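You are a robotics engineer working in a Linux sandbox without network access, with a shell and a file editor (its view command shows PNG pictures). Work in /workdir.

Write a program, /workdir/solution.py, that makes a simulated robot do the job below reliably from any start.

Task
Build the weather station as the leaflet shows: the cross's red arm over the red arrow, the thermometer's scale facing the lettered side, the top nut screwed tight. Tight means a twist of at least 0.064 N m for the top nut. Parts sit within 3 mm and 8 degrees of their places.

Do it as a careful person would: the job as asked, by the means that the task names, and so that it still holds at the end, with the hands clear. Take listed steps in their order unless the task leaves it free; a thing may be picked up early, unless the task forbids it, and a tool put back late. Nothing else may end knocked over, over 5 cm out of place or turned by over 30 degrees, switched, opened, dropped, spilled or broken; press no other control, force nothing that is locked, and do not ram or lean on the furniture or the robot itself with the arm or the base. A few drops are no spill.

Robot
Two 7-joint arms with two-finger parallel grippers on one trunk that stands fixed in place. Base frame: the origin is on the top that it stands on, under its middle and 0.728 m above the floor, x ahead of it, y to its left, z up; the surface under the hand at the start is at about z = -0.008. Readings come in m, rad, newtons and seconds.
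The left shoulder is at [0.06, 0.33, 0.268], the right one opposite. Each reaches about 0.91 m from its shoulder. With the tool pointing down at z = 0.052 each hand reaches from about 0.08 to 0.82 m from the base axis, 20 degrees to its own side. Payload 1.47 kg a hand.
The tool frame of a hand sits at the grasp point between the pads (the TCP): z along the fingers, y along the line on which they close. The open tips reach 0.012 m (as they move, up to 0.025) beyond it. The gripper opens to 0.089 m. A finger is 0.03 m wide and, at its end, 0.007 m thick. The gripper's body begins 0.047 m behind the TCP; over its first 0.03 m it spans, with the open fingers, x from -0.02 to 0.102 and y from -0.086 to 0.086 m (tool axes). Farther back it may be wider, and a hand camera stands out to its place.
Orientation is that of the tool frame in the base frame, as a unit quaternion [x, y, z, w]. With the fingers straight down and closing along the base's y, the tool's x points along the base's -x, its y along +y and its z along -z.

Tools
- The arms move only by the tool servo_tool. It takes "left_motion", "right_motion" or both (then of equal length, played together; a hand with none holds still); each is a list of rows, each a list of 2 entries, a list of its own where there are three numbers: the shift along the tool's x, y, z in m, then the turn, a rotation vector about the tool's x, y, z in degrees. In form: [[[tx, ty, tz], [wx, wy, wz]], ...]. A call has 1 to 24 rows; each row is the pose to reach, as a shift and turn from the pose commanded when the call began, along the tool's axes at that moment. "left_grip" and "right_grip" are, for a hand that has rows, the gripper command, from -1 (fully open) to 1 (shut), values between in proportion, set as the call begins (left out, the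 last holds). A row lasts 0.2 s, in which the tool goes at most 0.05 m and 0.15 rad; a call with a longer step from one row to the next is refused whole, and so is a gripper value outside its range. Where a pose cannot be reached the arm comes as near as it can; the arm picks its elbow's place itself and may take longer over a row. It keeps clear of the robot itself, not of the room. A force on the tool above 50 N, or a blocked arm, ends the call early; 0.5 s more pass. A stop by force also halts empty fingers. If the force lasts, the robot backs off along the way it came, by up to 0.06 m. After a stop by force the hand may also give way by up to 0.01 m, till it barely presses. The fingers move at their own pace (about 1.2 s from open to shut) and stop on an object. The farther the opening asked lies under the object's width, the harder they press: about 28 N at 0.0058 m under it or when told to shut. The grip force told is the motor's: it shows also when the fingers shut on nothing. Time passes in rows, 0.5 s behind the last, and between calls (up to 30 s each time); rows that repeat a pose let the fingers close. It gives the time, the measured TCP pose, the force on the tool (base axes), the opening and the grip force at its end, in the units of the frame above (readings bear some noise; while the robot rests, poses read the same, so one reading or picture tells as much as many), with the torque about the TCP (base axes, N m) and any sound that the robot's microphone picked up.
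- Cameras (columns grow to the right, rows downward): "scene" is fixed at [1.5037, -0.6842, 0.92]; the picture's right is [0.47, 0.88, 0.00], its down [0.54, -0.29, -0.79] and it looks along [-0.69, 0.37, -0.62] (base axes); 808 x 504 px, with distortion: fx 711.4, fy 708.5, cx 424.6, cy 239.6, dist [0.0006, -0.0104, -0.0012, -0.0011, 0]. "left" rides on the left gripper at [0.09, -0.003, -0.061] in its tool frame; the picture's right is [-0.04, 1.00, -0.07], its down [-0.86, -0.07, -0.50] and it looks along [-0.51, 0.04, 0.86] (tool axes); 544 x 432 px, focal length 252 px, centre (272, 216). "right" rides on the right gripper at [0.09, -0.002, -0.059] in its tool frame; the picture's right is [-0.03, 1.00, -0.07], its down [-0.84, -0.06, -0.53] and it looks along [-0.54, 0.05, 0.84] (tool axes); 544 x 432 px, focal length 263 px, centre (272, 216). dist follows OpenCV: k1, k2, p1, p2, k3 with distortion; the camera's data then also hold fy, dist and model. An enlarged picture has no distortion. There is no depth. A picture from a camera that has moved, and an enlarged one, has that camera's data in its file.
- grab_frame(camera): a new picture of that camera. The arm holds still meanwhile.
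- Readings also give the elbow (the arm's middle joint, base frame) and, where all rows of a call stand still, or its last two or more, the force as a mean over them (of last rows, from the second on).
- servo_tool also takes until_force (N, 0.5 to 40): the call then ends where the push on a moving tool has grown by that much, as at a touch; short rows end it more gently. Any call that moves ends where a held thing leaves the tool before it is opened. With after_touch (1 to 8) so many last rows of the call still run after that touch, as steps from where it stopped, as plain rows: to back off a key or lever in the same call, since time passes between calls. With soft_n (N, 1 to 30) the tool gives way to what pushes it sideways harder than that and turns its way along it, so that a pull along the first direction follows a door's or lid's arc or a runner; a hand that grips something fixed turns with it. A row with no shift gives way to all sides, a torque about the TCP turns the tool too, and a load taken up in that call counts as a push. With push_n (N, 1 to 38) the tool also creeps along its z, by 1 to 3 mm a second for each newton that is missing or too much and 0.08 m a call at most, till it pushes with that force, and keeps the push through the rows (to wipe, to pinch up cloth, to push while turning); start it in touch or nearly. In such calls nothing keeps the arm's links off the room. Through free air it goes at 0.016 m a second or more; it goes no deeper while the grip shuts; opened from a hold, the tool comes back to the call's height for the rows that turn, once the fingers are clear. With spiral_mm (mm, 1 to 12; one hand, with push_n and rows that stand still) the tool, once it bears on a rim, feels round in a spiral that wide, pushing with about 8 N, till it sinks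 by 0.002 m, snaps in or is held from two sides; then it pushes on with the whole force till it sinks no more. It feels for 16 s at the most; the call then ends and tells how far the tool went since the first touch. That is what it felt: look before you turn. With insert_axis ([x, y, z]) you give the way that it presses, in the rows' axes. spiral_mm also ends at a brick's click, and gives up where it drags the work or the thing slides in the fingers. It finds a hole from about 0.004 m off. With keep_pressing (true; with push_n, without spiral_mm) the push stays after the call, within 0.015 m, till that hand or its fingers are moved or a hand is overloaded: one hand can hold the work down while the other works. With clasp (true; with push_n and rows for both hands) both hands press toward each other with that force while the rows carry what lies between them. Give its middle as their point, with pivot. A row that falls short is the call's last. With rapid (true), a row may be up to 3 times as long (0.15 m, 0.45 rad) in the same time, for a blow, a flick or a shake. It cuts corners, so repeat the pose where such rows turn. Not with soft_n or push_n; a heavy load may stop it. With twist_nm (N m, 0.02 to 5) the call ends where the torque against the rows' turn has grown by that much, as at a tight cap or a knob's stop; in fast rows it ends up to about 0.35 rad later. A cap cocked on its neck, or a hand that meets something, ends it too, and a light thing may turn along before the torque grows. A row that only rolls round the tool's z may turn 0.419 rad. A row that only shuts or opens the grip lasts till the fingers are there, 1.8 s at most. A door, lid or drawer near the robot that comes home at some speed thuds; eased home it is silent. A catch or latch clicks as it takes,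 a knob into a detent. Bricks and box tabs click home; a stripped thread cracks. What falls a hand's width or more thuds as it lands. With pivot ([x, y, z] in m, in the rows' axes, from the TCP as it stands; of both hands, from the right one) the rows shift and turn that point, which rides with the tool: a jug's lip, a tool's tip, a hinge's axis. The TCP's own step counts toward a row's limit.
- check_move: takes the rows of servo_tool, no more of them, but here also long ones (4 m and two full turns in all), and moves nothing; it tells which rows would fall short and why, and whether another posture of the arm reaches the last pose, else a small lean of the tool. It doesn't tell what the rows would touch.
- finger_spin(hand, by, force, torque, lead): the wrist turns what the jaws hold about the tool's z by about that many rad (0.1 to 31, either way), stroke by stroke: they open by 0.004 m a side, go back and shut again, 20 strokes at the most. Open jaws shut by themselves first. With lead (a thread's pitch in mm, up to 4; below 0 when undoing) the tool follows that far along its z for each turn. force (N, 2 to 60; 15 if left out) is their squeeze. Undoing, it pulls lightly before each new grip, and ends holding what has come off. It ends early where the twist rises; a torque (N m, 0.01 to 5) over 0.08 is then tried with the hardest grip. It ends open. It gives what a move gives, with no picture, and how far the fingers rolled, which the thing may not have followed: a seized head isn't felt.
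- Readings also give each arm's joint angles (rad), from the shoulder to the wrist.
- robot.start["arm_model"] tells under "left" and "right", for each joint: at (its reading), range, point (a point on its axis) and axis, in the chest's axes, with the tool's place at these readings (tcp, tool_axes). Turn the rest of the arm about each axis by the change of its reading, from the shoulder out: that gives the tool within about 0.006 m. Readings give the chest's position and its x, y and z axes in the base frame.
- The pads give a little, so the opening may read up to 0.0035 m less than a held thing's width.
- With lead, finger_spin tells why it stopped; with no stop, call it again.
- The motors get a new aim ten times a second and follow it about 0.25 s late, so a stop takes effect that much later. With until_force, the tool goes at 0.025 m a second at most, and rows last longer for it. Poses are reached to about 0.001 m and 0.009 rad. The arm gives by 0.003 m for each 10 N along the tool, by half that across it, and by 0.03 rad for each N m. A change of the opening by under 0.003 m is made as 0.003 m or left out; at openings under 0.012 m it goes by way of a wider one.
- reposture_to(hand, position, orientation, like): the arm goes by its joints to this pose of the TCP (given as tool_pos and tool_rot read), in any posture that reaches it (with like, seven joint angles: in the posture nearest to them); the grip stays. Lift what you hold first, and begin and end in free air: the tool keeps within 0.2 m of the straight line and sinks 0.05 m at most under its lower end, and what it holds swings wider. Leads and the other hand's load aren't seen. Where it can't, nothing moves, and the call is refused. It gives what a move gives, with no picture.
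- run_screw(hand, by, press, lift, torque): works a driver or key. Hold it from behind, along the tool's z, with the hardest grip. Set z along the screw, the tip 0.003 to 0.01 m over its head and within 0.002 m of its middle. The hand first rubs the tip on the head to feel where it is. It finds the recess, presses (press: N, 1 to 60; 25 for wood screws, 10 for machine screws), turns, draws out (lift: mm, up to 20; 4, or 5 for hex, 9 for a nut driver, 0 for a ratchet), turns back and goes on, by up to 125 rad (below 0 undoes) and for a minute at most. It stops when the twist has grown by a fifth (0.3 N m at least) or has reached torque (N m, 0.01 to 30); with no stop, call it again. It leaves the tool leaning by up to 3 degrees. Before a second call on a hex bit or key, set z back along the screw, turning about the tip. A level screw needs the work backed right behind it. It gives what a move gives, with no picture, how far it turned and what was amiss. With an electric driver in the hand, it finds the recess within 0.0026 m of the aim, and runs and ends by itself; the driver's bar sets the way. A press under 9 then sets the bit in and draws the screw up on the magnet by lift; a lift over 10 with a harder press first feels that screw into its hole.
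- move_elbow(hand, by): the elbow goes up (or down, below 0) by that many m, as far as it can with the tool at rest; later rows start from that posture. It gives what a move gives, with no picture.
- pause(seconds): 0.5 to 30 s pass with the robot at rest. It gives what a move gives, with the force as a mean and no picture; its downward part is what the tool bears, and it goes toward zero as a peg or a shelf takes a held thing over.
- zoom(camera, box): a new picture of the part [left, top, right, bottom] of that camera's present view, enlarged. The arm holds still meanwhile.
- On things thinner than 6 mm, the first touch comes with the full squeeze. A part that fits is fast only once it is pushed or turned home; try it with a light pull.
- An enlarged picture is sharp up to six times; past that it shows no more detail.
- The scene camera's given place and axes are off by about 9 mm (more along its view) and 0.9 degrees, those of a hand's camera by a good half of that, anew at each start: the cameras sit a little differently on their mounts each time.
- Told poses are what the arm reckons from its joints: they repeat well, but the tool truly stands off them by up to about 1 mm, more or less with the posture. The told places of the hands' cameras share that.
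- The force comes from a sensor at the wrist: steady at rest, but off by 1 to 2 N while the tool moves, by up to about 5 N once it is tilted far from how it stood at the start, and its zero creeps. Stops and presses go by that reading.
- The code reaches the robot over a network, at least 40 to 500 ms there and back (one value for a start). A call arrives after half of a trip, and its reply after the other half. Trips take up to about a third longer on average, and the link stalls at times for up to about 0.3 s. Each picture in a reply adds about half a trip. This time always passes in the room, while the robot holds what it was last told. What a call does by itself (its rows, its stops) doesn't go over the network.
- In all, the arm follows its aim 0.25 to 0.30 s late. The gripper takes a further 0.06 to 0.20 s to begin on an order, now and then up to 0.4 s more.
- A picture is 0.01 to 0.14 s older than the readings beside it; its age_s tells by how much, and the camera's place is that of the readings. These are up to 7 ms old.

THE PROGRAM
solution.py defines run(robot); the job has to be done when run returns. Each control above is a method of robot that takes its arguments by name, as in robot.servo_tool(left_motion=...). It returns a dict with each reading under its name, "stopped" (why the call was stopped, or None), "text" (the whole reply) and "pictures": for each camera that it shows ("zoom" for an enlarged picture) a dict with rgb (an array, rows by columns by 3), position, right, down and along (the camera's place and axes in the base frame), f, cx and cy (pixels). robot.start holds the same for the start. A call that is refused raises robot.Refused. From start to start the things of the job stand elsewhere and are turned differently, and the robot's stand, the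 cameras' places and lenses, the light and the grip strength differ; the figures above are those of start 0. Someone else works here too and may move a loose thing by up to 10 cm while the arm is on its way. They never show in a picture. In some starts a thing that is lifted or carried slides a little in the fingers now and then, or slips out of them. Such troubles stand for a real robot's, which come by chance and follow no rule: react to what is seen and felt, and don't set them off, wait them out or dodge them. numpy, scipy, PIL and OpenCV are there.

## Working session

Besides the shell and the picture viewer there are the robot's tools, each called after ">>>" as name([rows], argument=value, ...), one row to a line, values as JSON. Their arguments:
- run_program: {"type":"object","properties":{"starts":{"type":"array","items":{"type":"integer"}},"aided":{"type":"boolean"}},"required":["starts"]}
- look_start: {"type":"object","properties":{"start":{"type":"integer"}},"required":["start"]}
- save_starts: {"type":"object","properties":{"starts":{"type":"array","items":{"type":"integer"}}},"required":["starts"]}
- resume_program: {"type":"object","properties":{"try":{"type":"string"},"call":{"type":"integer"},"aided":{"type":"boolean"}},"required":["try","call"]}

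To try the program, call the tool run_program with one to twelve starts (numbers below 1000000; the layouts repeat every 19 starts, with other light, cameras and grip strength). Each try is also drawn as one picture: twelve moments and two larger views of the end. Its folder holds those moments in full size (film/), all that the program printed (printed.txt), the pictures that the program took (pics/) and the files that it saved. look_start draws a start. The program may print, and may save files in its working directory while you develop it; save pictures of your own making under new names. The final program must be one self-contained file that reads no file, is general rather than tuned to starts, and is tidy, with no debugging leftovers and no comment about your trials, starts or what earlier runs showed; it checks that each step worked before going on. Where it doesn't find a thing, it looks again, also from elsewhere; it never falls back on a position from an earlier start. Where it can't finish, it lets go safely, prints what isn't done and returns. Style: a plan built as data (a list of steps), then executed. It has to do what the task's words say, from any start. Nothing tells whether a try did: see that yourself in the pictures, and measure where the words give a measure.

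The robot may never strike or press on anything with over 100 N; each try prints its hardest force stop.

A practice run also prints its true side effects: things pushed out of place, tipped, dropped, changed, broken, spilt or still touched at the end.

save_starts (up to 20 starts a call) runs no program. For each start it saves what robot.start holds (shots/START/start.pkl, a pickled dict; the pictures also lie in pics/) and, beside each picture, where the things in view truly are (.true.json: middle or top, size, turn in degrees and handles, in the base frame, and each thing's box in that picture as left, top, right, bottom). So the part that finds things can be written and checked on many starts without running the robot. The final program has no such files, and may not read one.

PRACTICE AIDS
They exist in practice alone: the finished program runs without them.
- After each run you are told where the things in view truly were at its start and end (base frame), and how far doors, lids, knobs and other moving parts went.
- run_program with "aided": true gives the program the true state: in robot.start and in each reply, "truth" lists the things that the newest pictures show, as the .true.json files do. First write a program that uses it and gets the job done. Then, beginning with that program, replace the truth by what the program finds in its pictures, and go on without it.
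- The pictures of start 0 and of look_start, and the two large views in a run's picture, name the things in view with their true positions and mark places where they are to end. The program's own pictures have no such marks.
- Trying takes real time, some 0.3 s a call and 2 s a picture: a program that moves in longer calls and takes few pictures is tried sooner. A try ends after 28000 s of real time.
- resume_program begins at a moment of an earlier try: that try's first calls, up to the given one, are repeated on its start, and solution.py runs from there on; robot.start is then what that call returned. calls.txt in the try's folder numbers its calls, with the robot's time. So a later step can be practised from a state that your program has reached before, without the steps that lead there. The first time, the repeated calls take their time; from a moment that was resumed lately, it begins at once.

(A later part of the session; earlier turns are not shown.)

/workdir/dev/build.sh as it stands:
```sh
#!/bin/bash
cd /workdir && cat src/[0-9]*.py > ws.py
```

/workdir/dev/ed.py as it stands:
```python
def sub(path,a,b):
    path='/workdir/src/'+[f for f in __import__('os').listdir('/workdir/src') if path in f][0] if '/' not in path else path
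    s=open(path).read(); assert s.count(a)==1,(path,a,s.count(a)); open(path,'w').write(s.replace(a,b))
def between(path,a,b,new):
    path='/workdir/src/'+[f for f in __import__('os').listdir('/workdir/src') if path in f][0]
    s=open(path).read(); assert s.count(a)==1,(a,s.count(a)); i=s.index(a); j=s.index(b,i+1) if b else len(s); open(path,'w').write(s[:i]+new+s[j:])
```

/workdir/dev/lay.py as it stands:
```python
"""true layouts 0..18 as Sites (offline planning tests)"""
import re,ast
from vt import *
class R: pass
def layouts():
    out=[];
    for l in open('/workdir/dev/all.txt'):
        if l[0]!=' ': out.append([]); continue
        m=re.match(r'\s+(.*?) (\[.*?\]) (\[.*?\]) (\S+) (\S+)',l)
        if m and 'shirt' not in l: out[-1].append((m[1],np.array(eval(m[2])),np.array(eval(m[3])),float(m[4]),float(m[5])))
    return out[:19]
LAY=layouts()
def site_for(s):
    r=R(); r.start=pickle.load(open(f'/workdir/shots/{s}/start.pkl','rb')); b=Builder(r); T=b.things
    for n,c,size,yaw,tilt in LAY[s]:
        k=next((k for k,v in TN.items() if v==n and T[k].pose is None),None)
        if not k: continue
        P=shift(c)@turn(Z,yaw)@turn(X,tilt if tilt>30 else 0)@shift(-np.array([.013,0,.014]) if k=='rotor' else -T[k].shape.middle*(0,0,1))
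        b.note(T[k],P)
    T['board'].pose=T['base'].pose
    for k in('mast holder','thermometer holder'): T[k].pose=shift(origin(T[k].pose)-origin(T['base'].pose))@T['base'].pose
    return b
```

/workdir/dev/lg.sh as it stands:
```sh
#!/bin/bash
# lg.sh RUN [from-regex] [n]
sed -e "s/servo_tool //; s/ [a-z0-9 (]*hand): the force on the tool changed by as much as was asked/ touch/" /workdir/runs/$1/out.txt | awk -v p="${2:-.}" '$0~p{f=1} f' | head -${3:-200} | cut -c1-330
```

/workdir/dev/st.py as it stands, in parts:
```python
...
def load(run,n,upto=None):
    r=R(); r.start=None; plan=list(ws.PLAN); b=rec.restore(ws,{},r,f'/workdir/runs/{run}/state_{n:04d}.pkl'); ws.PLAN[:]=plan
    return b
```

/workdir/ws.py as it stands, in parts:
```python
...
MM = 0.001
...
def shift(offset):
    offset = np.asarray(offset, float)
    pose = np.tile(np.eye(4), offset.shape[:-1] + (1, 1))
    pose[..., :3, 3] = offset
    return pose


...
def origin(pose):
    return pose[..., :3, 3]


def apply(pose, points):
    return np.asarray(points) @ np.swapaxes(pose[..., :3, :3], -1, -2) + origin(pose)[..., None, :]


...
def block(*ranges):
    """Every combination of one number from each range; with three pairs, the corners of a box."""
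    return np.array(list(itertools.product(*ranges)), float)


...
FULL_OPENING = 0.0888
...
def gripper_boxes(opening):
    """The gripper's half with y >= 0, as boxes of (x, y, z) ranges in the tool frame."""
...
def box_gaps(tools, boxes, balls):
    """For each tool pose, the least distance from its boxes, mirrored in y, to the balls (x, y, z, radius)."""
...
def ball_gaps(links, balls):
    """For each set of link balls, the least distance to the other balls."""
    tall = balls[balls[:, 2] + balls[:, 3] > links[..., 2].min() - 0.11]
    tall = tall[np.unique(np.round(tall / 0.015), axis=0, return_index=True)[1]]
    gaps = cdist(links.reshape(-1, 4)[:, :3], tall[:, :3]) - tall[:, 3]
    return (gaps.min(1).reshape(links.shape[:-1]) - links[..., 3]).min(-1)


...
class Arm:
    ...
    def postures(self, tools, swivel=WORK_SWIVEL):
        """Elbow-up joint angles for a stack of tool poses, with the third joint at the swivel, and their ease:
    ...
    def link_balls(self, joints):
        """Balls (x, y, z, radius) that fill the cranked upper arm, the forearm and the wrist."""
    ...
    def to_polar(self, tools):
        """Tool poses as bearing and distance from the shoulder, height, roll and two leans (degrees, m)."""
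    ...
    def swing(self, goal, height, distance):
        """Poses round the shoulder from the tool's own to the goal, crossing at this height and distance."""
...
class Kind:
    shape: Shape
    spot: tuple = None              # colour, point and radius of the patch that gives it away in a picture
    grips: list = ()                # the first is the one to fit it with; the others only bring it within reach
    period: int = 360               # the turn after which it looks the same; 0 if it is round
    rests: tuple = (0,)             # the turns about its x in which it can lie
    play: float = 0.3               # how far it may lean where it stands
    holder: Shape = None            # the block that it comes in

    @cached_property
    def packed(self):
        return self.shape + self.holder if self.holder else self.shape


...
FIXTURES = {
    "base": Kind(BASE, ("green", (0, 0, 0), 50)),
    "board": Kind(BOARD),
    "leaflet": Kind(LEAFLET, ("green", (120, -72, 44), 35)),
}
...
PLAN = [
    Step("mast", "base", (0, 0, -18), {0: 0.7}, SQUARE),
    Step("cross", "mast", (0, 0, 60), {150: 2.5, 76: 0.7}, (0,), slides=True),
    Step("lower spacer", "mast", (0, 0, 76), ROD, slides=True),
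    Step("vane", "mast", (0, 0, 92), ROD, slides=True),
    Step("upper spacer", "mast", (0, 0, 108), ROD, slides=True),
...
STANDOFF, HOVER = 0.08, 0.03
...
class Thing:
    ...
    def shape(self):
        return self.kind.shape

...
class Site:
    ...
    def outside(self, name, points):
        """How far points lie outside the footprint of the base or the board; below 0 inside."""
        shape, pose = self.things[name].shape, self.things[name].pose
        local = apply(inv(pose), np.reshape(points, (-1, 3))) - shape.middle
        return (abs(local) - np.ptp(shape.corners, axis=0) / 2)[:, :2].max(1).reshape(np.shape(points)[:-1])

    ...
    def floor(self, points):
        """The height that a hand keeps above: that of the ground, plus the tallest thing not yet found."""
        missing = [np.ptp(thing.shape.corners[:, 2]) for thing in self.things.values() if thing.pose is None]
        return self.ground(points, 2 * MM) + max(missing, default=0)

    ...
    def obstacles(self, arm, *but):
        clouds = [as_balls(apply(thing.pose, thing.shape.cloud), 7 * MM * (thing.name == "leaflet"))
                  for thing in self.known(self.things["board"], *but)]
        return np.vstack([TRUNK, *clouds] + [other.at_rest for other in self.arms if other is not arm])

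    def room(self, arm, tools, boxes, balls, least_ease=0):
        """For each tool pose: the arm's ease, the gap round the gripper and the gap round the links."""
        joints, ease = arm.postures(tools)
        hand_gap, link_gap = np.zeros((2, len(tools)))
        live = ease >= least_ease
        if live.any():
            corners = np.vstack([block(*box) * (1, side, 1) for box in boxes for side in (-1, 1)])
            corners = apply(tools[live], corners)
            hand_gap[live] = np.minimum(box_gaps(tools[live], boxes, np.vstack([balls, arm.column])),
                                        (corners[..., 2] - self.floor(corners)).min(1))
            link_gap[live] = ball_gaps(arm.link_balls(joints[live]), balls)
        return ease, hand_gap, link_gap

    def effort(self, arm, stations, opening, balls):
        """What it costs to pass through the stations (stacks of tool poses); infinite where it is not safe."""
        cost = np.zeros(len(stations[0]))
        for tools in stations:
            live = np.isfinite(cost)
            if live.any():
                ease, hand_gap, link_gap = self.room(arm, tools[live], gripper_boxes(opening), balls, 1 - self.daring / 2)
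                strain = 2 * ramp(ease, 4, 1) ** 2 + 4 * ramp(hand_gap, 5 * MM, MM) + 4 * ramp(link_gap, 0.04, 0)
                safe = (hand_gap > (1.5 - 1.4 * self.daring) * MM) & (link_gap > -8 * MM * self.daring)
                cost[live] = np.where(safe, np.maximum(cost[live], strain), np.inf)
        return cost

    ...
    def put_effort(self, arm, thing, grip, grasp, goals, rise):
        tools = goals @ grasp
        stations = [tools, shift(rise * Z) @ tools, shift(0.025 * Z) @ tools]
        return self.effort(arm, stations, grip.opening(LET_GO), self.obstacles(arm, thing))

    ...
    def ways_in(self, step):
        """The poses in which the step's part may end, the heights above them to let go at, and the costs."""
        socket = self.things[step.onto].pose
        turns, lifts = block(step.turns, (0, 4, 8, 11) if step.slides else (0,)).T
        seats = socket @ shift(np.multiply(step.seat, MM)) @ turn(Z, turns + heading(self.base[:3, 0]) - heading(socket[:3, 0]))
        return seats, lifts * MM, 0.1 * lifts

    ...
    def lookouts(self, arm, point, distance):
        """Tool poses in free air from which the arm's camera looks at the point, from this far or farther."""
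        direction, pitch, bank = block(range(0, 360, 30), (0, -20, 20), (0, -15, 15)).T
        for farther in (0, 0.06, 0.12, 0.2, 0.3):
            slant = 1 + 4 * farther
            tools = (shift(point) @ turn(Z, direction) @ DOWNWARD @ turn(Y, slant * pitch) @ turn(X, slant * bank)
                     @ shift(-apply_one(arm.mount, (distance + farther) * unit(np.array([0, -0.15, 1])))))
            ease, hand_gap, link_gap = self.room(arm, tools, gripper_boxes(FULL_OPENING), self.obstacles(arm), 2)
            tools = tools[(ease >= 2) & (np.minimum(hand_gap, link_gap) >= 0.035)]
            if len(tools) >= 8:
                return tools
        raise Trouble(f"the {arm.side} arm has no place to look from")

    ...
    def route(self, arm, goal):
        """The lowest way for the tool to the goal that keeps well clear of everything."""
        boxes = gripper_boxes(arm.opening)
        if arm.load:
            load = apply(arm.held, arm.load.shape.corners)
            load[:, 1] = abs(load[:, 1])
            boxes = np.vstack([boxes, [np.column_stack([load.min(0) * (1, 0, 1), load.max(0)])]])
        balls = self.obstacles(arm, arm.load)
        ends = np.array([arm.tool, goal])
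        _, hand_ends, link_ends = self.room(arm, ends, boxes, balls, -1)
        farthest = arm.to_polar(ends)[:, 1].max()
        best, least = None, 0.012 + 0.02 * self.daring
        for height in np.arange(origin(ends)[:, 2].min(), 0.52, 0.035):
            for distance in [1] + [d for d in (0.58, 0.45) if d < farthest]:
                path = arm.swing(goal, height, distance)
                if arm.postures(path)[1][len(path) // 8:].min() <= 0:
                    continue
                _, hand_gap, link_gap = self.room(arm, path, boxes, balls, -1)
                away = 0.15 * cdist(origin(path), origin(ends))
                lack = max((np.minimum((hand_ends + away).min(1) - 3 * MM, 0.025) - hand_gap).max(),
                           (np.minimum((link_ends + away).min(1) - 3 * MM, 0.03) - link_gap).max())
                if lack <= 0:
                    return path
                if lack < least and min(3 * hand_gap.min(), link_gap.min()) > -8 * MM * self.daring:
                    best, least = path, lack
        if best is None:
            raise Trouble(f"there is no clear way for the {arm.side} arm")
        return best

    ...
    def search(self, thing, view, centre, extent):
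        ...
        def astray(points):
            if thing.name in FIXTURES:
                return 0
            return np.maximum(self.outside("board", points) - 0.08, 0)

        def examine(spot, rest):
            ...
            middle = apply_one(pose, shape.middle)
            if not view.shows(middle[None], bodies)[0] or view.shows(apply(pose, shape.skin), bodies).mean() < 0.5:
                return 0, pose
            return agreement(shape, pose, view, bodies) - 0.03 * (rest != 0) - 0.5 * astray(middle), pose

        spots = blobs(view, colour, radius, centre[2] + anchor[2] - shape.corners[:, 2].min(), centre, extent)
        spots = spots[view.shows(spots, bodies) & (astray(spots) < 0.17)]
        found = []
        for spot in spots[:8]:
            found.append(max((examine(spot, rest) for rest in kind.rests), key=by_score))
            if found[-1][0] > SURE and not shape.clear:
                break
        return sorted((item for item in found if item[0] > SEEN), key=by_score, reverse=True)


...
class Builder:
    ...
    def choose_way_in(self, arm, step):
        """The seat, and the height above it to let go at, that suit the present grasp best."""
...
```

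```bash
cd /workdir/dev && cat > /tmp/e.py <<'EOF'
from ed import *
sub('50_plan','''    holder: Shape = None            # the block that it comes in
''','''    holder: Shape = None            # the block that it comes in
    off_board: tuple = (-200, 80)   # how far outside the work board it is likely to be, at the least and the most
''')
sub('50_plan','''("green", (120, -72, 44), 35)),''','''("green", (120, -72, 44), 35), off_board=(0, 220)),''')
sub('60_site','''            if thing.name in FIXTURES:
                return 0
            return np.maximum(self.outside("board", points) - 0.08, 0)
''','''            outside = 0 * points[..., 0] if self.base is None else self.outside("board", points)
            return abs(outside - np.clip(outside, *np.multiply(kind.off_board, MM)))
''')
sub('60_site','''        for spot in spots[:8]:''','''        for spot in spots[np.argsort(astray(spots) > 0, kind="stable")][:8]:''')
EOF
PYTHONPATH=. python /tmp/e.py && bash build.sh && time python sv.py '010*,016*' 2>&1 | cut -c1-220
```

```text
010s0 base0.97 lea.96[-5  2 -1] the.92/1 mas.91 fun.92 rot.96 van.94 cro.92 tub.78 .78 nut.97 low.96 upp.96 6s
010s1 base0.97 lea.93[-2  4 -1] the.96/1 mas.93 fun.97 rot.97 van.96 cro.95 tub.79 nut.96 low.94 upp.96 5s
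010s2 base0.96 lea.88[-1  6 -1] the.96/1 mas.92 fun.95 rot.95 van.95 cro.95 tub.86 nut.95 low.96 upp.95 5s
010s3 base0.85 lea.96[-5 -4  0] the.93/1 mas.92 fun.95 rot.98 van.95 cro.83 tub.84 nut.98 low.94 .63X upp.97 .63X 7s
010s4 base0.88 lea.96[-4  6 -1] the.95/1 mas.89 fun.95 rot.97 van.94 cro.95 tub.83 nut.96 low.96 upp.95 6s
010s5 base0.97 lea.96[-3  2  0] the.96/1 mas.91 fun.95 rot.97 van.96 cro.95 tub.85 .85 nut.97 low.95 upp.96 5s
010s6 base0.80 lea.95[-3  6  0] the.95/1 mas.89 fun.95 rot.96 .65X van.95 cro.95 tub.80 nut.96 low.96 upp.96 5s
010s7 base0.95 lea.97[-3 -5  0] the.95/1 mas.95 fun.98 rot.98 van.95 cro.94 tub.76 .76 nut.98 low.96 upp.88 .70X 7s
010s8 base0.97 lea.96[-5 -9 -1] the.94/1 mas.92 fun.97 rot.88 van.94 cro.92 tub.87 nut.97 low.96 upp.96 7s
010s9 base0.93 lea.81[-1  4 -1] the.96/1 mas.91 fun.97 rot.95 van.94 cro.95 tub.81 nut.95 low.94 upp.95 .71X 5s
016s1 base0.97 lea.94[-2  4 -1] the.96/1 mas.94 fun.96 rot.96 van.96 cro.95 tub.77 nut.97 low.94 upp.96 5s
016s12 base0.98 lea.91 .66X[-2  0  0] the.94/1 mas.90 fun.99 rot.97 van.95 cro.90 tub nut.97 low.96 upp.86 .76X 8s
016s16 base0.97 lea.96[-1  3  1] the.96/1 mas.92 fun.95 rot.96 van.95 cro.96 tub.83 nut.96 low.95 upp.96 6s
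016s9 base0.93 lea.85[ 3  2 -1] the.96/1 mas.92 fun.97 rot.95 van.94 cro.95 tub.79 nut.94 low.94 upp.95 .71X 6s
real	1m25.500s
user	2m1.602s
sys	0m3.717s
```

>>> run_program(starts=[0,12,4,9], aided=true)

```text
start 0: the program ran to its end; ended at 933 s after 385 calls; force stops 0; side effects: none; picture: runs/018_start0/film.png
truly, at the start (base frame, m): mast middle [0.3, -0.055, 0.08], turned -178.0 degrees; direction cross middle [0.16, -0.079, 0.009], turned -135.0 degrees; spacer middle [0.447, -0.205, 0.009], turned 130.0 degrees; wind vane middle [0.27, -0.307, 0.014], turned 173.0 degrees; spacer middle [0.697, -0.17, 0.009], turned -159.0 degrees; wind cup rotor middle [0.897, -0.17, 0.015], turned -44.0 degrees; rain tube middle [0.599, 0.026, 0.038], turned 50.0 degrees; rain funnel middle [0.769, -0.042, 0.016], turned 95.0 degrees; thermometer middle [0.689, 0.009, 0.05], turned -169.0 degrees; top nut middle [0.751, 0.063, 0.009], turned -95.0 degrees; leaflet middle [0.48, 0.171, 0.125], turned 9.0 degrees; weather station base middle [0.512, -0.111, 0.015], turned 9.0 degrees; grey work board middle [0.515, -0.131, 0.006], turned 9.0 degrees
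truly, at the end (base frame, m): mast middle [0.512, -0.111, 0.086], turned -173.0 degrees; direction cross middle [0.512, -0.111, 0.079], turned 7.0 degrees; spacer middle [0.512, -0.111, 0.127], turned 137.0 degrees; wind vane middle [0.511, -0.112, 0.116], turned -158.0 degrees; spacer middle [0.512, -0.111, 0.095], turned -150.0 degrees; wind cup rotor middle [0.521, -0.1, 0.149], turned 51.0 degrees; rain tube middle [0.409, -0.129, 0.048], turned -135.0 degrees; rain funnel middle [0.409, -0.129, 0.091], turned 59.0 degrees; thermometer middle [0.616, -0.094, 0.056], turned 9.0 degrees; top nut middle [0.512, -0.111, 0.16], turned -113.0 degrees; toy crane crank middle [0.443, 0.617, 0.17], turned to -0.0 degrees (shut 0.0, open 720.0); toy crane jib middle [0.457, 0.579, 0.137], turned to 0.0 degrees (shut 0.0, open 90.0)
truly, parts that move: toy crane crank turns from 0 (shut) to 720 (open) degrees: -0 at the start, -0 to -0 on the way, -0 at the end; toy crane jib turns from 0 (shut) to 90 (open) degrees: 0 at the start, 0 to 0 on the way, 0 at the end
10 placed; 0 troubles; The weather station is built.

start 12: the program ran to its end; ended at 861 s after 419 calls; force stops 0; side effects: none; picture: runs/018_start12/film.png
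truly, at the start (base frame, m): mast middle [0.451, -0.605, 0.079], turned -88.0 degrees; direction cross middle [0.42, -0.7, 0.008], turned 102.0 degrees; spacer middle [0.619, -0.476, 0.008], turned 13.0 degrees; wind vane middle [0.705, -0.723, 0.013], turned 73.0 degrees; spacer middle [0.408, -0.142, 0.008], turned 109.0 degrees; wind cup rotor middle [0.602, -0.057, 0.014], turned -168.0 degrees; rain tube middle [0.471, 0.047, 0.028], turned -3.0 degrees; rain funnel middle [0.678, -0.182, 0.015], turned -126.0 degrees; thermometer middle [0.436, -0.21, 0.049], turned -88.0 degrees; top nut middle [0.498, -0.118, 0.008], turned -83.0 degrees; leaflet middle [0.24, -0.31, 0.123], turned 85.0 degrees; weather station base middle [0.533, -0.402, 0.014], turned 92.0 degrees; grey work board middle [0.553, -0.401, 0.005], turned 92.0 degrees; orange t-shirt middle [0.298, 0.181, 0.002], its own corners (two of the hem, then the upper outer ends) [[0.267, 0.29, 0.004], [0.342, 0.291, -0.002], [0.364, 0.213, 0.0], [0.234, 0.208, 0.002]], the middle of its top edge [0.29, 0.292, 0.0], 28% lying open
truly, at the end (base frame, m): mast middle [0.534, -0.402, 0.085], turned -91.0 degrees; direction cross middle [0.534, -0.402, 0.078], turned 90.0 degrees; spacer middle [0.534, -0.402, 0.126], turned 11.0 degrees; wind vane middle [0.534, -0.403, 0.115], turned 11.0 degrees; spacer middle [0.534, -0.403, 0.094], turned 79.0 degrees; wind cup rotor middle [0.522, -0.394, 0.148], turned 144.0 degrees; rain tube middle [0.537, -0.508, 0.047], turned -120.0 degrees; rain funnel middle [0.537, -0.508, 0.09], turned -169.0 degrees; thermometer middle [0.531, -0.297, 0.055], turned 92.0 degrees; top nut middle [0.534, -0.402, 0.159], turned -123.0 degrees; leaflet middle [0.244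, -0.311, 0.123], turned 85.0 degrees
10 placed; 3 troubles; The weather station is built.

start 4: the program ran to its end; ended at 701 s after 277 calls; force stops 0; side effects: none; picture: runs/018_start4/film.png
truly, at the start (base frame, m): mast middle [0.536, -0.214, 0.082], turned -38.0 degrees; direction cross middle [0.631, -0.317, 0.011], turned 100.0 degrees; spacer middle [0.541, 0.098, 0.011], turned 59.0 degrees; wind vane middle [0.765, -0.207, 0.016], turned -125.0 degrees; spacer middle [0.267, -0.05, 0.011], turned 165.0 degrees; wind cup rotor middle [0.281, 0.193, 0.017], turned 147.0 degrees; rain tube middle [0.074, 0.238, 0.032], turned -46.0 degrees; rain funnel middle [0.391, 0.147, 0.019], turned -80.0 degrees; thermometer middle [0.226, 0.03, 0.052], turned -38.0 degrees; top nut middle [0.16, 0.174, 0.011], turned 106.0 degrees; leaflet middle [0.246, -0.281, 0.127], turned 134.0 degrees; weather station base middle [0.435, -0.02, 0.017], turned 142.0 degrees; grey work board middle [0.447, -0.004, 0.009], turned 142.0 degrees
truly, at the end (base frame, m): mast middle [0.435, -0.02, 0.088], turned -40.0 degrees; direction cross middle [0.435, -0.02, 0.081], turned 141.0 degrees; spacer middle [0.435, -0.021, 0.097], turned 37.0 degrees; wind vane middle [0.436, -0.021, 0.118], turned -8.0 degrees; spacer middle [0.435, -0.021, 0.129], turned 165.0 degrees; wind cup rotor middle [0.427, -0.009, 0.151], turned 126.0 degrees; rain tube middle [0.124, 0.102, 0.041], turned -48.0 degrees; rain funnel middle [0.391, 0.147, 0.019], turned -80.0 degrees; thermometer middle [0.226, 0.03, 0.052], turned -38.0 degrees; top nut middle [0.435, -0.02, 0.162], turned 67.0 degrees; leaflet middle [0.246, -0.281, 0.127], turned 134.0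 degrees
7 placed; 14 troubles; Not fitted: tube, funnel, thermometer.

start 9: the program ran to its end; ended at 816 s after 341 calls; force stops 0; side effects: none; picture: runs/018_start9/film.png
truly, at the start (base frame, m): mast middle [0.416, -0.548, 0.079], turned 7.0 degrees; direction cross middle [0.448, -0.675, 0.007], turned -149.0 degrees; spacer middle [0.618, -0.438, 0.007], turned -24.0 degrees; wind vane middle [0.651, -0.74, 0.012], turned -143.0 degrees; spacer middle [0.551, 0.095, -0.002], turned -109.0 degrees; wind cup rotor middle [0.667, 0.01, 0.013], turned -10.0 degrees; rain tube middle [0.6, -0.201, 0.037], turned -56.0 degrees; rain funnel middle [0.571, -0.065, 0.015], turned -12.0 degrees; thermometer middle [0.42, -0.153, 0.048], turned -91.0 degrees; top nut middle [0.303, -0.079, -0.002], turned 12.0 degrees; leaflet middle [0.25, -0.326, 0.123], turned 89.0 degrees; weather station base middle [0.508, -0.349, 0.013], turned 89.0 degrees; grey work board middle [0.528, -0.349, 0.005], turned 89.0 degrees; orange t-shirt middle [0.301, 0.245, 0.001], its own corners (two of the hem, then the upper outer ends) [[0.274, 0.355, 0.004], [0.349, 0.353, -0.002], [0.367, 0.274, 0.0], [0.238, 0.274, 0.001]], the middle of its top edge [0.297, 0.356, 0.0], 28% lying open
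truly, at the end (base frame, m): mast middle [0.508, -0.349, 0.085], turned -3.0 degrees; direction cross middle [0.508, -0.349, 0.077], turned 91.0 degrees; spacer middle [0.508, -0.349, 0.093], turned -12.0 degrees; wind vane middle [0.508, -0.349, 0.114], turned -91.0 degrees; spacer middle [0.508, -0.348, 0.125], turned -161.0 degrees; wind cup rotor middle [0.517, -0.359, 0.147], turned -49.0 degrees; rain tube middle [0.508, -0.454, 0.047], turned 126.0 degrees; rain funnel middle [0.508, -0.455, 0.09], turned -73.0 degrees; thermometer middle [0.509, -0.244, 0.054], turned 90.0 degrees; top nut middle [0.508, -0.349, 0.159], turned -140.0 degrees; leaflet middle [0.25, -0.326, 0.123], turned 89.0 degrees
10 placed; 1 troubles; The weather station is built.
```

```bash
cd /workdir && bash dev/lg.sh 018_start4 'step tube' 60 | cut -c1-200; echo; grep -B4 Trouble runs/018_start12/out.txt | cut -c1-200;  grep -B4 Trouble runs/018_start9/out.txt | cut -c1-200
```

```text
[ 257 t642 c28] === step tube
[ 257 t642 c29] plan tube ('left', [-76.18, 0.09, 0.06, 1.68, -1.4, 50.02], 0.058)
[ 258 t645 c29] swivel right [0.442 0.257] [0.644 0.047] (0.3 -0.4 -0.2)
[ 260 t650 c29] swivel right [ 0.272 -0.442] [ 0.468 -0.531] (0.3 0.0 0.0)
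[ 263 t657 c29] track tube 0.80 (0.7 1.5 0.9) (-0.3 -0.3 -0.0) ERR(-0.3 1.7 -0.7) yaw0 tilt0/0
[ 265 t660 c29] track tube 0.88 (0.5 -1.3 0.6) (0.1 -0.2 -0.0) ERR(0.0 0.3 -0.1) yaw0 tilt1/0
Trouble: there is no clear way for the left arm
[ 270 t672 c30] === step tube
Trouble: there is no clear way for the left arm
[ 270 t672 c31] === step tube
Trouble: there is no clear way for the left arm
[ 270 t672 c32] === step tube
Trouble: there is no clear way for the left arm
[ 270 t672 c33] === step tube
Trouble: there is no clear way for the left arm
[ 270 t672 c34] === step tube
Trouble: there is no clear way for the left arm
[ 270 t672 c35] === step tube
Trouble: there is no clear way for the left arm
[ 270 t672 c36] === step tube
Trouble: there is no clear way for the left arm
[ 270 t672 c37] === step tube
Trouble: there is no clear way for the left arm
[ 270 t672 c38] === step tube
Trouble: there is no clear way for the left arm
[ 270 t672 c38] === step tube
Trouble: there is no clear way for the left arm
[ 270 t672 c39] === step tube
Trouble: there is no clear way for the left arm
[ 273 t692 c40]    {'until_force': 3} touch [0.1257, 0.0936, 0.0734] [0.5, 0.5, 0.1] []
[ 277 t701 c40] swivel left [ 0.445 -0.52 ] [ 0.466 -0.529] (0.1 -0.2 0.0)
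Not fitted: tube, funnel, thermometer.

[ 182 t315 c47] plan vane ('right', [-28.04, 0.74, 0.03, 100.91, 3.79, -19.66], 0.013)
[ 186 t321 c47] swivel right [-0.113 -0.368] [ 0.384 -1.162] (-0.2 0.2 0.2)
[ 189 t327 c47] track vane 0.95 (-0.1 0.0 -0.0) (-0.0 0.0 -0.1) ERR(-0.3 -1.7 -0.8) yaw-0 tilt0/0
[ 191 t330 c47] track vane 0.95 (-0.2 -0.0 0.2) (-0.0 0.0 -0.1) ERR(-0.5 -1.8 -0.6) yaw-0 tilt0/0
Trouble: the jaws did not close on the vane
--
[ 198 t342 c49] plan vane None
[ 198 t342 c49] plan vane ('right', [-28.05, 0.74, 0.03, 103.5, 4.65, -19.49], 0.013)
[ 201 t346 c49] track vane 0.95 (-0.0 -0.0 -0.0) (0.0 -0.0 -0.0) ERR(0.3 -1.5 -0.8) yaw-1 tilt0/0
[ 203 t350 c50] track vane 0.96 (-0.2 -0.1 0.2) (-0.1 0.0 -0.1) ERR(0.1 -1.6 -0.6) yaw-1 tilt0/0
Trouble: the jaws did not close on the vane
--
[ 210 t362 c51] plan vane ('right', [-28.1, 0.74, 0.03, 106.59, 5.7, -19.21], 0.013)
[ 212 t364 c51] swivel right [ 0.126 -0.78 ] [ 0.168 -0.853] (0.2 0.3 0.1)
[ 214 t367 c52] track vane 0.95 (-0.1 0.3 -0.0) (-0.0 -0.0 -0.1) ERR(0.0 -1.2 -0.8) yaw-1 tilt0/0
[ 216 t370 c52] track vane 0.96 (-0.1 0.1 0.2) (-0.1 0.0 -0.0) ERR(-0.1 -1.1 -0.6) yaw-1 tilt0/0
Trouble: the jaws did not close on the vane
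[ 257 t656 c29] track tube 0.88 (0.2 -0.2 0.1) (-0.2 -0.1 -0.0) ERR(0.3 0.1 0.4) yaw0 tilt0/0
[ 259 t660 c29] track tube 0.07 (-4.9 -2.4 -0.3) (0.0 0.1 0.0) ERR(83.5 -47.3 0.0) yaw0 tilt0/0
[ 260 t660 c31] search tube right ['0.84 (510.3 -156.3 -0.4) l0']
[ 262 t665 c31] track tube 0.85 (1.4 -0.4 0.1) (-0.0 -0.1 0.0) ERR(-0.4 -0.6 0.3) yaw0 tilt0/0
Trouble: the tube was not where it had been
```

```bash
cd /workdir/dev && cat st.py && cat > /tmp/t.py <<'EOF'
from st import *
b=load('018_start4',270)
arm=b.arms[0]; step=[s for s in PLAN if s.part=='tube'][0]
print(arm.joints, arm.to_polar(arm.tool).round(2))
seats,lifts,costs=b.site.ways_in(step)
goals=seats
c=b.site.put_effort(arm,arm.load,arm.grip,inv(arm.held),goals,step.way+HOVER)
for g,x in zip(goals,c):
    if np.isfinite(x): print(arm.to_polar(g@inv(arm.held)).round(2),x)
seat,lift=b.choose_way_in(arm,step)
goal=shift((step.way+HOVER)*Z)@seat@inv(arm.held)
print('goal',arm.to_polar(goal).round(2))
boxes=gripper_boxes(arm.opening); balls=b.site.obstacles(arm,arm.load)
for h in np.arange(.1,.5,.07):
    path=arm.swing(goal,h,1)
    e,hg,lg=b.site.room(arm,path,boxes,balls,-1)
    print(h,len(path),e.round(1).tolist(),(hg*1e3).round().min(),(lg*1e3).round().min())
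EOF
PYTHONPATH=. python /tmp/t.py
```

```text
"""st.load(RUN, call) -> Builder (current ws) in the state saved at that call"""
from lay import *; import rec,ws
def load(run,n,upto=None):
    r=R(); r.start=None; plan=list(ws.PLAN); b=rec.restore(ws,{},r,f'/workdir/runs/{run}/state_{n:04d}.pkl'); ws.PLAN[:]=plan
    return bTraceback (most recent call last):
  File "/tmp/t.py", line 1, in <module>
    from st import *
  File "/workdir/dev/st.py", line 2, in <module>
    from lay import *; import rec,ws
    ^^^^^^^^^^^^^^^^^
  File "/workdir/dev/lay.py", line 3, in <module>
    from vt import *
  File "/workdir/dev/vt.py", line 2, in <module>
    from ws import *
  File "/workdir/ws.py", line 7, in <module>
    import cv2
ModuleNotFoundError: No module named 'cv2'
```

View /workdir/runs/018_start4/film.png

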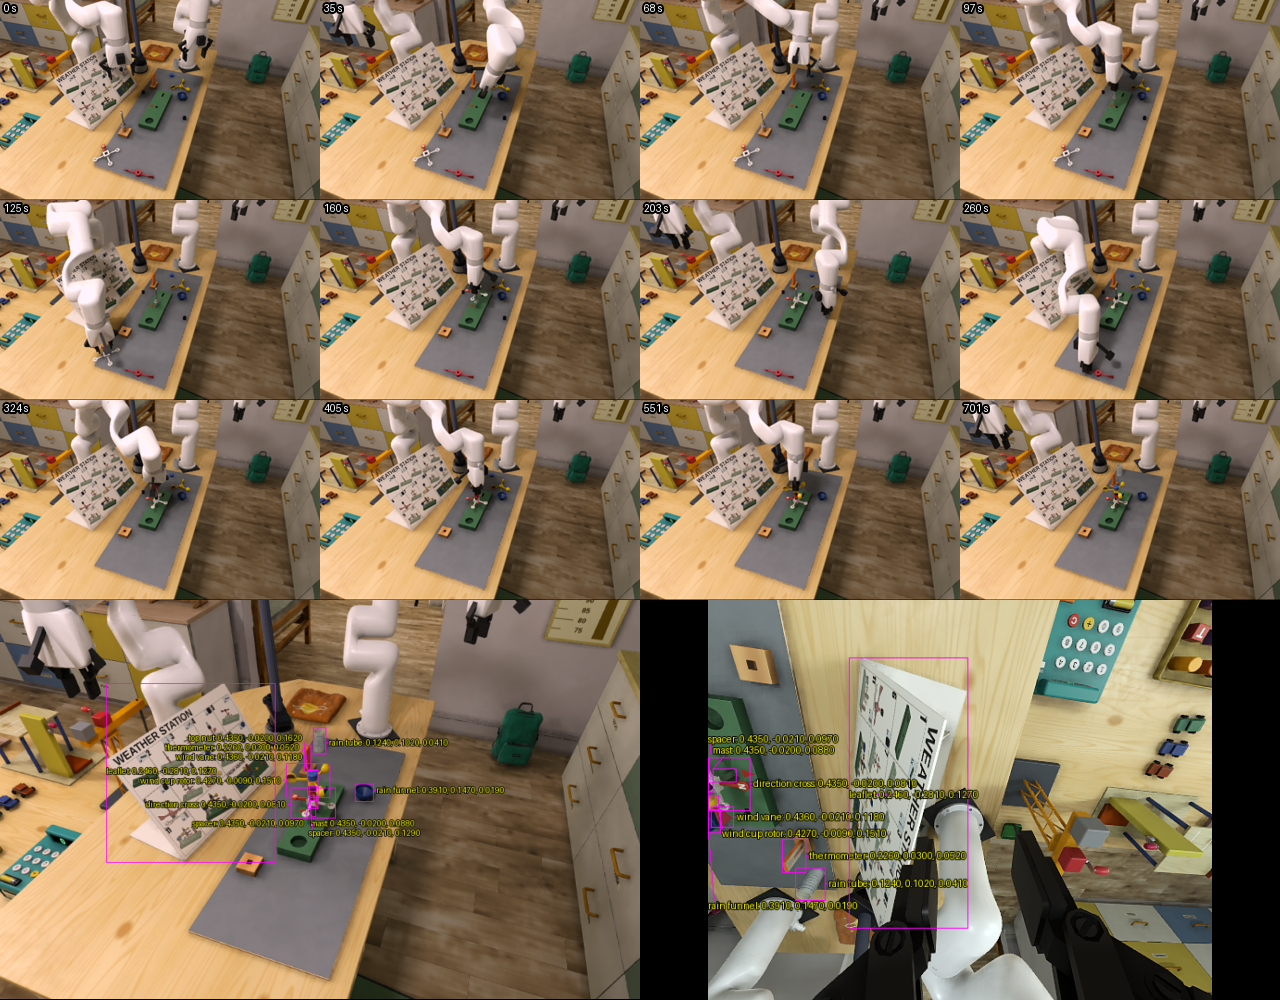

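```bash
cd /workdir/dev && cat > /usr/local/bin/py <<'EOF' 2>/dev/null || echo nowrite
#!/bin/bash
cd /workdir/dev; PYTHONPATH=/workdir/dev:$PYTHONPATH exec python "$@"
EOF
cat > /workdir/dev/py <<'EOF'
#!/bin/bash
cd /workdir/dev; PYTHONPATH=/workdir/dev:$PYTHONPATH exec python "$@"
EOF
rm -f /usr/local/bin/py; chmod +x /workdir/dev/py; ./py /tmp/t.py
```

```text
nowrite
[ 1.309 -0.513  0.016  2.599  0.033  1.922  0.045] [-80.61   0.1    0.23   7.81  -5.84  49.23]
[-42.98   0.62   0.08 -84.23  49.75   5.03] 0.12197574352603442
goal [-42.98   0.62   0.13 -84.23  49.75   5.03]
0.1 20 [2.5, 2.7, 2.9, 3.1, 3.4, 3.6, 3.8, 4.1, 4.3, 4.4, 4.3, 4.2, 4.1, 3.9, 3.8, 3.7, 3.6, 3.5, 3.4, 3.3] -3.0 55.0
0.17 21 [2.5, 2.7, 3.0, 3.2, 3.5, 3.7, 4.0, 4.2, 4.5, 4.4, 4.3, 4.1, 4.0, 3.9, 3.8, 3.7, 3.5, 3.4, 3.3, 3.2, 3.3] -2.0 55.0
0.24000000000000002 24 [2.5, 2.8, 3.1, 3.3, 3.6, 3.8, 4.1, 4.4, 4.5, 4.4, 4.3, 4.2, 4.1, 3.9, 3.8, 3.7, 3.6, 3.5, 3.3, 2.9, 3.2, 3.2, 3.2, 3.3] 13.0 56.0
0.31000000000000005 28 [2.5, 2.8, 3.1, 3.4, 3.7, 3.9, 4.2, 4.5, 4.7, 4.6, 4.5, 4.4, 4.3, 4.1, 4.0, 3.9, 3.7, 3.6, 3.5, 3.2, 2.2, 1.3, 2.1, 2.7, 3.2, 3.2, 3.2, 3.3] -13.0 56.0
0.38 33 [2.5, 2.8, 3.1, 3.3, 3.0, 3.2, 3.3, 3.5, 3.6, 3.7, 3.9, 4.0, 4.1, 4.2, 4.3, 4.1, 4.0, 3.9, 3.7, 3.1, 2.3, 1.4, 0.5, -0.3, -0.2, 0.6, 1.4, 2.1, 2.7, 3.2, 3.2, 3.2, 3.3] -13.0 55.0
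0.45000000000000007 38 [2.5, 2.8, 3.1, 3.3, 3.0, 2.7, 2.4, 2.3, 2.5, 2.6, 2.8, 2.9, 3.0, 3.1, 3.2, 3.3, 3.4, 3.5, 2.8, 2.0, 1.2, 0.5, -0.2, -1.0, -1.0, -1.0, -1.0, -1.0, -1.0, -0.2, 0.7, 1.4, 2.1, 2.7, 3.2, 3.2, 3.2, 3.3] -13.0 56.0bash: /usr/local/bin/py: No such file or directory
```

```bash
cd /workdir/dev && cat > /tmp/e.py <<'EOF'
from ed import *
between('60_site','    def room(self','    def effort(','''    def gap(self, arm, poses, boxes, balls):
        """For each pose of some boxes that an arm carries, their distance to the balls, its column and the floor."""
        corners = apply(poses, np.vstack([block(*box) * (1, side, 1) for box in boxes for side in (-1, 1)]))
        return np.minimum(box_gaps(poses, boxes, np.vstack([balls, arm.column])),
                          (corners[..., 2] - self.floor(corners)).min(1))

    def room(self, arm, tools, opening, balls, least_ease=-1):
        """For each tool pose: the arm's ease, the gap round the gripper and the gap round the links."""
        joints, ease = arm.postures(tools)
        hand_gap, link_gap = np.zeros((2, len(tools)))
        live = ease >= least_ease
        if live.any():
            hand_gap[live] = self.gap(arm, tools[live], gripper_boxes(opening), balls)
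            link_gap[live] = ball_gaps(arm.link_balls(joints[live]), balls)
        return ease, hand_gap, link_gap

''')
sub('60_site','tools[live], gripper_boxes(opening), balls, 1 -','tools[live], opening, balls, 1 -')
sub('60_site','tools, gripper_boxes(FULL_OPENING), self','tools, FULL_OPENING, self')
between('60_site','        boxes = gripper_boxes(arm.opening)','        farthest =','''        balls = self.obstacles(arm, arm.load)

        def gaps(tools):
            _, hand, links = self.room(arm, tools, arm.opening, balls)
            if arm.load:
                x, y, z = arm.load.shape.corners.T
                box = np.array([[(x.min(), x.max()), (0, abs(y).max()), (z.min(), z.max())]])
                hand = np.minimum(hand, self.gap(arm, tools @ arm.held, box, balls))
            return hand, links

        ends = np.array([arm.tool, goal])
        hand_ends, link_ends = gaps(ends)
''')
sub('60_site','_, hand_gap, link_gap = self.room(arm, path, boxes, balls, -1)','hand_gap, link_gap = gaps(path)')
EOF
./py /tmp/e.py && bash build.sh && cat > /tmp/t.py <<'EOF'
from st import *
import ws
b=load('018_start4',270)
arm=b.arms[0]; step=[s for s in PLAN if s.part=='tube'][0]
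seat,lift=b.choose_way_in(arm,step)
for z in (.23,.1):
  arm.link.readings['left_tool_pos'][2]=z
  for dy in (.02,-.02):
    goal=shift((step.way+HOVER)*Z)@seat@inv(arm.held)@shift(dy*Y)
    try: p=b.site.route(arm,goal); print(len(p),origin(p)[:,2].max())
    except Trouble as e: print(e)
    balls=b.site.obstacles(arm,arm.load)
    x, y, z_ = arm.load.shape.corners.T
    box = np.array([[(x.min(), x.max()), (0, abs(y).max()), (z_.min(), z_.max())]])
    for h in np.arange(.1,.35,.035):
        path=arm.swing(goal,h,1)
        e,hg,lg=b.site.room(arm,path,arm.opening,balls,-1)
        print(round(h,2),(hg*1e3).round().astype(int).tolist()[::2],(b.site.gap(arm,path@arm.held,box,balls)*1e3).round().astype(int).tolist()[::2])
    break
EOF
./py /tmp/t.py
```

```text
there is no clear way for the left arm
0.1 [29, 40, 40, 40, 40, 40, 21, -3, -6, 0] [22, 40, 40, 29, 7, 33, 19, -1, 0, 2]
0.14 [29, 40, 40, 40, 40, 40, 24, -3, -6, 0] [22, 40, 40, 29, 10, 39, 19, -3, 2, 2]
0.17 [28, 40, 40, 40, 40, 40, 40, -2, 3, 7] [21, 40, 40, 40, 27, 40, 23, -8, 8, 13]
0.2 [27, 40, 40, 40, 40, 40, 40, 18, 21, 30, 0] [20, 40, 40, 40, 40, 40, 25, -10, 11, 16, 2]
0.24 [12, 40, 40, 40, 40, 40, 40, 40, 40, 40, 29, 0] [8, 40, 40, 40, 40, 40, 40, 11, 6, 26, 16, 2]
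0.28 [-13, 33, 40, 40, 40, 40, 40, 40, 40, 40, 40, 30, 0] [-14, 28, 40, 40, 40, 40, 40, 40, 35, 40, 34, 16, 2]
0.31 [-13, 3, 40, 40, 40, 40, 40, 40, 40, 40, 40, 40, 40, 7] [-14, -6, 40, 40, 40, 40, 40, 40, 40, 40, 40, 40, 23, 12]
0.34 [-13, 0, 40, 40, 40, 40, 40, 40, 40, 40, 40, 40, 40, 40, 7] [-14, -14, 21, 40, 40, 40, 40, 40, 40, 40, 40, 40, 40, 23, 12]
there is no clear way for the left arm
0.1 [40, 40, 38, 10, -3, 21, 9, -6, -6, 0] [30, 30, 32, 11, -10, 30, 14, -10, 3, 2]
0.14 [19, 40, 40, 40, 12, 10, 31, 10, 10, -13] [19, 40, 40, 37, -8, 1, 35, 5, -10, -9]
0.17 [19, 33, 40, 40, 40, 40, 40, 35, 6, 0, 15, 0] [19, 29, 40, 40, 25, 0, 18, 28, 8, -10, 15, 2]
0.2 [19, 9, 40, 40, 40, 40, 40, 40, 40, 14, 20, 30, 0] [19, 6, 40, 40, 40, 38, 33, 40, 23, -10, 14, 16, 2]
0.24 [19, 9, 2, 40, 40, 40, 40, 40, 40, 40, 40, 40, 30, 0] [19, 6, -1, 40, 40, 40, 40, 40, 40, 13, 6, 26, 16, 2]
0.28 [19, 9, -10, 18, 40, 40, 40, 40, 40, 40, 40, 40, 40, 40, 6] [19, 6, -12, 14, 40, 40, 40, 40, 40, 40, 40, 34, 40, 23, 11]
0.31 [19, 9, -10, -6, 40, 40, 40, 40, 40, 40, 40, 40, 40, 40, 40, 7] [19, 6, -12, -14, 40, 40, 40, 40, 40, 40, 40, 40, 40, 40, 23, 12]
0.34 [19, 8, -11, -4, 36, 40, 40, 40, 40, 40, 40, 40, 40, 40, 40, 40, 7] [19, 6, -13, -14, 13, 40, 40, 40, 40, 40, 40, 40, 40, 40, 40, 23, 12]
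```

```bash
cd /workdir && grep -E "plan|=== |touches|seated|load " runs/018_start0/out.txt | cut -c1-190
```

```text
[  24 t47 c9] === step mast
[  24 t47 c10] plan mast ('left', [-58.36, 0.45, 0.13, 112.66, -0.0, 0.04], 0.026)
[  41 t71 c11] load mast 0.81 (-0.7 -0.2 -0.8) (-0.1 -0.1 0.8) ERR(-1.0 -0.7 0.6) yaw-1 tilt0/0 w 0.0081 27.9
      touches (-0.7 -0.6 -16.8)
[  50 t88 c11] seated mast 0.85 (0.9 0.1 0.0) (0.5 -0.5 -1.9) ERR(-0.4 -0.7 -0.6) yaw-2 tilt1/0
[  50 t88 c11] === step cross
[  50 t88 c13] plan cross ('left', [-76.58, 0.42, 0.03, 122.32, 0.07, 0.01], 0.044)
[  64 t117 c14] load cross 0.94 (-0.4 -0.4 -0.0) (-0.0 -0.0 0.0) ERR(1.9 0.3 0.9) yaw0 tilt1/1 w 0.026 27.7
[  78 t158 c15] seated cross 0.95 (0.3 0.8 0.0) (0.1 -0.4 0.7) ERR(1.5 0.9 -0.4) yaw1 tilt0/0
[  78 t158 c15] === step lower spacer
[  78 t158 c15] plan lower spacer ('right', [14.31, 0.66, 0.03, -14.2, 0.03, 0.01], 0.036)
[ 102 t208 c17] load lower spacer 0.93 (-0.9 0.1 -0.0) (0.0 -0.2 0.0) ERR(-1.5 -0.5 1.4) yaw0 tilt1/1 w 0.0168 28.0
      touches (0.1 0.1 -73.2)
[ 113 t236 c17] seated lower spacer 0.82 (0.1 0.2 0.0) (-0.0 0.1 0.0) ERR(-0.4 0.6 0.5) yaw0 tilt0/0
[ 113 t236 c17] === step vane
[ 113 t236 c17] plan vane ('left', [-71.72, 0.67, 0.03, -99.72, -0.02, 0.03], 0.042)
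[ 130 t272 c19] load vane 0.93 (0.6 -0.4 -0.0) (0.0 0.1 0.3) ERR(2.0 1.1 0.1) yaw1 tilt1/1 w 0.0232 26.9
      touches (-0.6 0.6 -57.7)
[ 141 t298 c19] seated vane 0.94 (-0.3 -0.4 -0.0) (0.1 0.2 0.3) ERR(1.1 1.1 0.2) yaw0 tilt1/0
[ 141 t298 c19] === step upper spacer
[ 141 t298 c19] plan upper spacer ('right', [17.82, 0.41, 0.03, -77.72, 0.02, 0.0], 0.036)
[ 157 t326 c20] load upper spacer 0.94 (-0.8 0.1 0.0) (0.0 -0.0 -0.0) ERR(-1.7 0.6 1.3) yaw0 tilt1/1 w 0.0176 19.1
      touches (0.3 0.1 -8.0) (-0.7 -0.2 -7.9) (0.9 -0.2 -8.0) (-0.3 0.7 -8.0) (-0.5 0.3 -41.1)
[ 179 t365 c21] seated upper spacer 0.90 (0.5 0.2 0.0) (0.4 0.2 -0.0) ERR(-0.3 1.3 0.2) yaw0 tilt0/0
[ 179 t365 c21] === step rotor
[ 179 t365 c21] plan rotor None
[ 181 t369 c21] plan rotor None
[ 181 t369 c21] plan rotor None
[ 181 t369 c22] plan rotor None
[ 181 t369 c22] plan rotor ('right', [11.63, 0.78, 0.03, 4.74, 1.67, -19.91], 0.032)
[ 195 t401 c23] plan rotor ('right', [8.9, 0.43, 0.03, 21.34, -0.29, 0.0], 0.042)
[ 208 t421 c24] load rotor 0.94 (-1.0 0.2 -0.0) (-0.0 0.0 0.1) ERR(-1.8 -1.0 0.6) yaw0 tilt1/1 w 0.0241 27.3
      touches (0.5 -0.5 -8.1) (0.0 -0.0 -25.6)
[ 221 t446 c25] seated rotor 0.96 (-0.1 0.8 -0.2) (-0.2 0.9 0.0) ERR(-1.2 -1.0 0.4) yaw1 tilt1/0
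[ 221 t446 c25] === step nut
[ 221 t446 c25] plan nut None
[ 229 t463 c26] plan nut None
[ 229 t463 c27] plan nut ('left', [-21.14, 0.74, 0.03, 15.69, 2.65, -9.61], 0.044)
[ 245 t502 c28] plan nut ('right', [10.97, 0.42, 0.03, -71.0, 0.01, 0.14], 0.044)
[ 261 t532 c29] load nut 0.91 (-0.9 0.1 -0.0) (-0.0 -0.1 0.0) ERR(-1.3 0.6 0.9) yaw-1 tilt1/1 w 0.026 27.1
      touches (-0.0 0.1 -0.3)
[ 272 t704 c30] seated nut 0.78 (0.4 -1.1 -0.0) (0.4 0.1 -2.0) ERR(-0.8 0.4 1.1) yaw1 tilt0/0
[ 272 t704 c30] === step tube
[ 272 t704 c30] plan tube ('left', [-29.49, 0.62, 0.08, 29.18, 0.3, -0.12], 0.058)
[ 291 t744 c32] load tube 0.90 (-1.0 -0.1 -0.0) (-0.1 -0.1 -0.0) ERR(0.7 -0.3 0.8) yaw-0 tilt0/1 w 0.0392 16.9
      touches (-0.1 0.4 -17.1)
[ 300 t761 c32] seated tube 0.92 (0.4 -0.1 0.0) (0.2 0.2 -0.0) ERR(1.6 -0.2 0.5) yaw-0 tilt0/0
[ 300 t761 c32] === step funnel
[ 300 t761 c33] plan funnel ('right', [22.41, 0.76, 0.04, -7.3, -2.57, -19.84], 0.073)
[ 319 t800 c35] load funnel 0.53 (-1.0 0.2 -0.4) (-0.0 0.1 -0.0) ERR(-2.2 0.1 -1.0) yaw-0 tilt0/1 w 0.054 16.8
      touches (-0.2 0.1 -1.9) (0.2 -0.1 -11.1)
[ 331 t820 c35] seated funnel 0.98 (1.7 -0.4 -0.1) (-0.4 -1.6 0.0) ERR(-0.1 0.8 1.1) yaw0 tilt2/0
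[ 331 t820 c35] === step thermometer
[ 332 t820 c37] plan thermometer None
[ 338 t834 c39] plan thermometer None
[ 338 t834 c39] plan thermometer ('left', [-27.08, 0.7, 0.1, 39.41, 6.17, -7.73], 0.026)
[ 354 t870 c40] plan thermometer ('right', [10.98, 0.42, 0.09, 108.79, 0.26, -0.01], 0.026)
[ 374 t910 c41] load thermometer 0.91 (-1.0 -0.2 -0.0) (-0.1 0.3 -0.0) ERR(-0.5 1.0 3.9) yaw0 tilt0/1 w 0.0081 27.9
      touches (0.2 0.2 -13.9)
[ 383 t927 c41] seated thermometer 0.87 (0.6 2.4 0.0) (0.7 -0.5 -5.8) ERR(-1.4 2.1 0.1) yaw-5 tilt1/0
```

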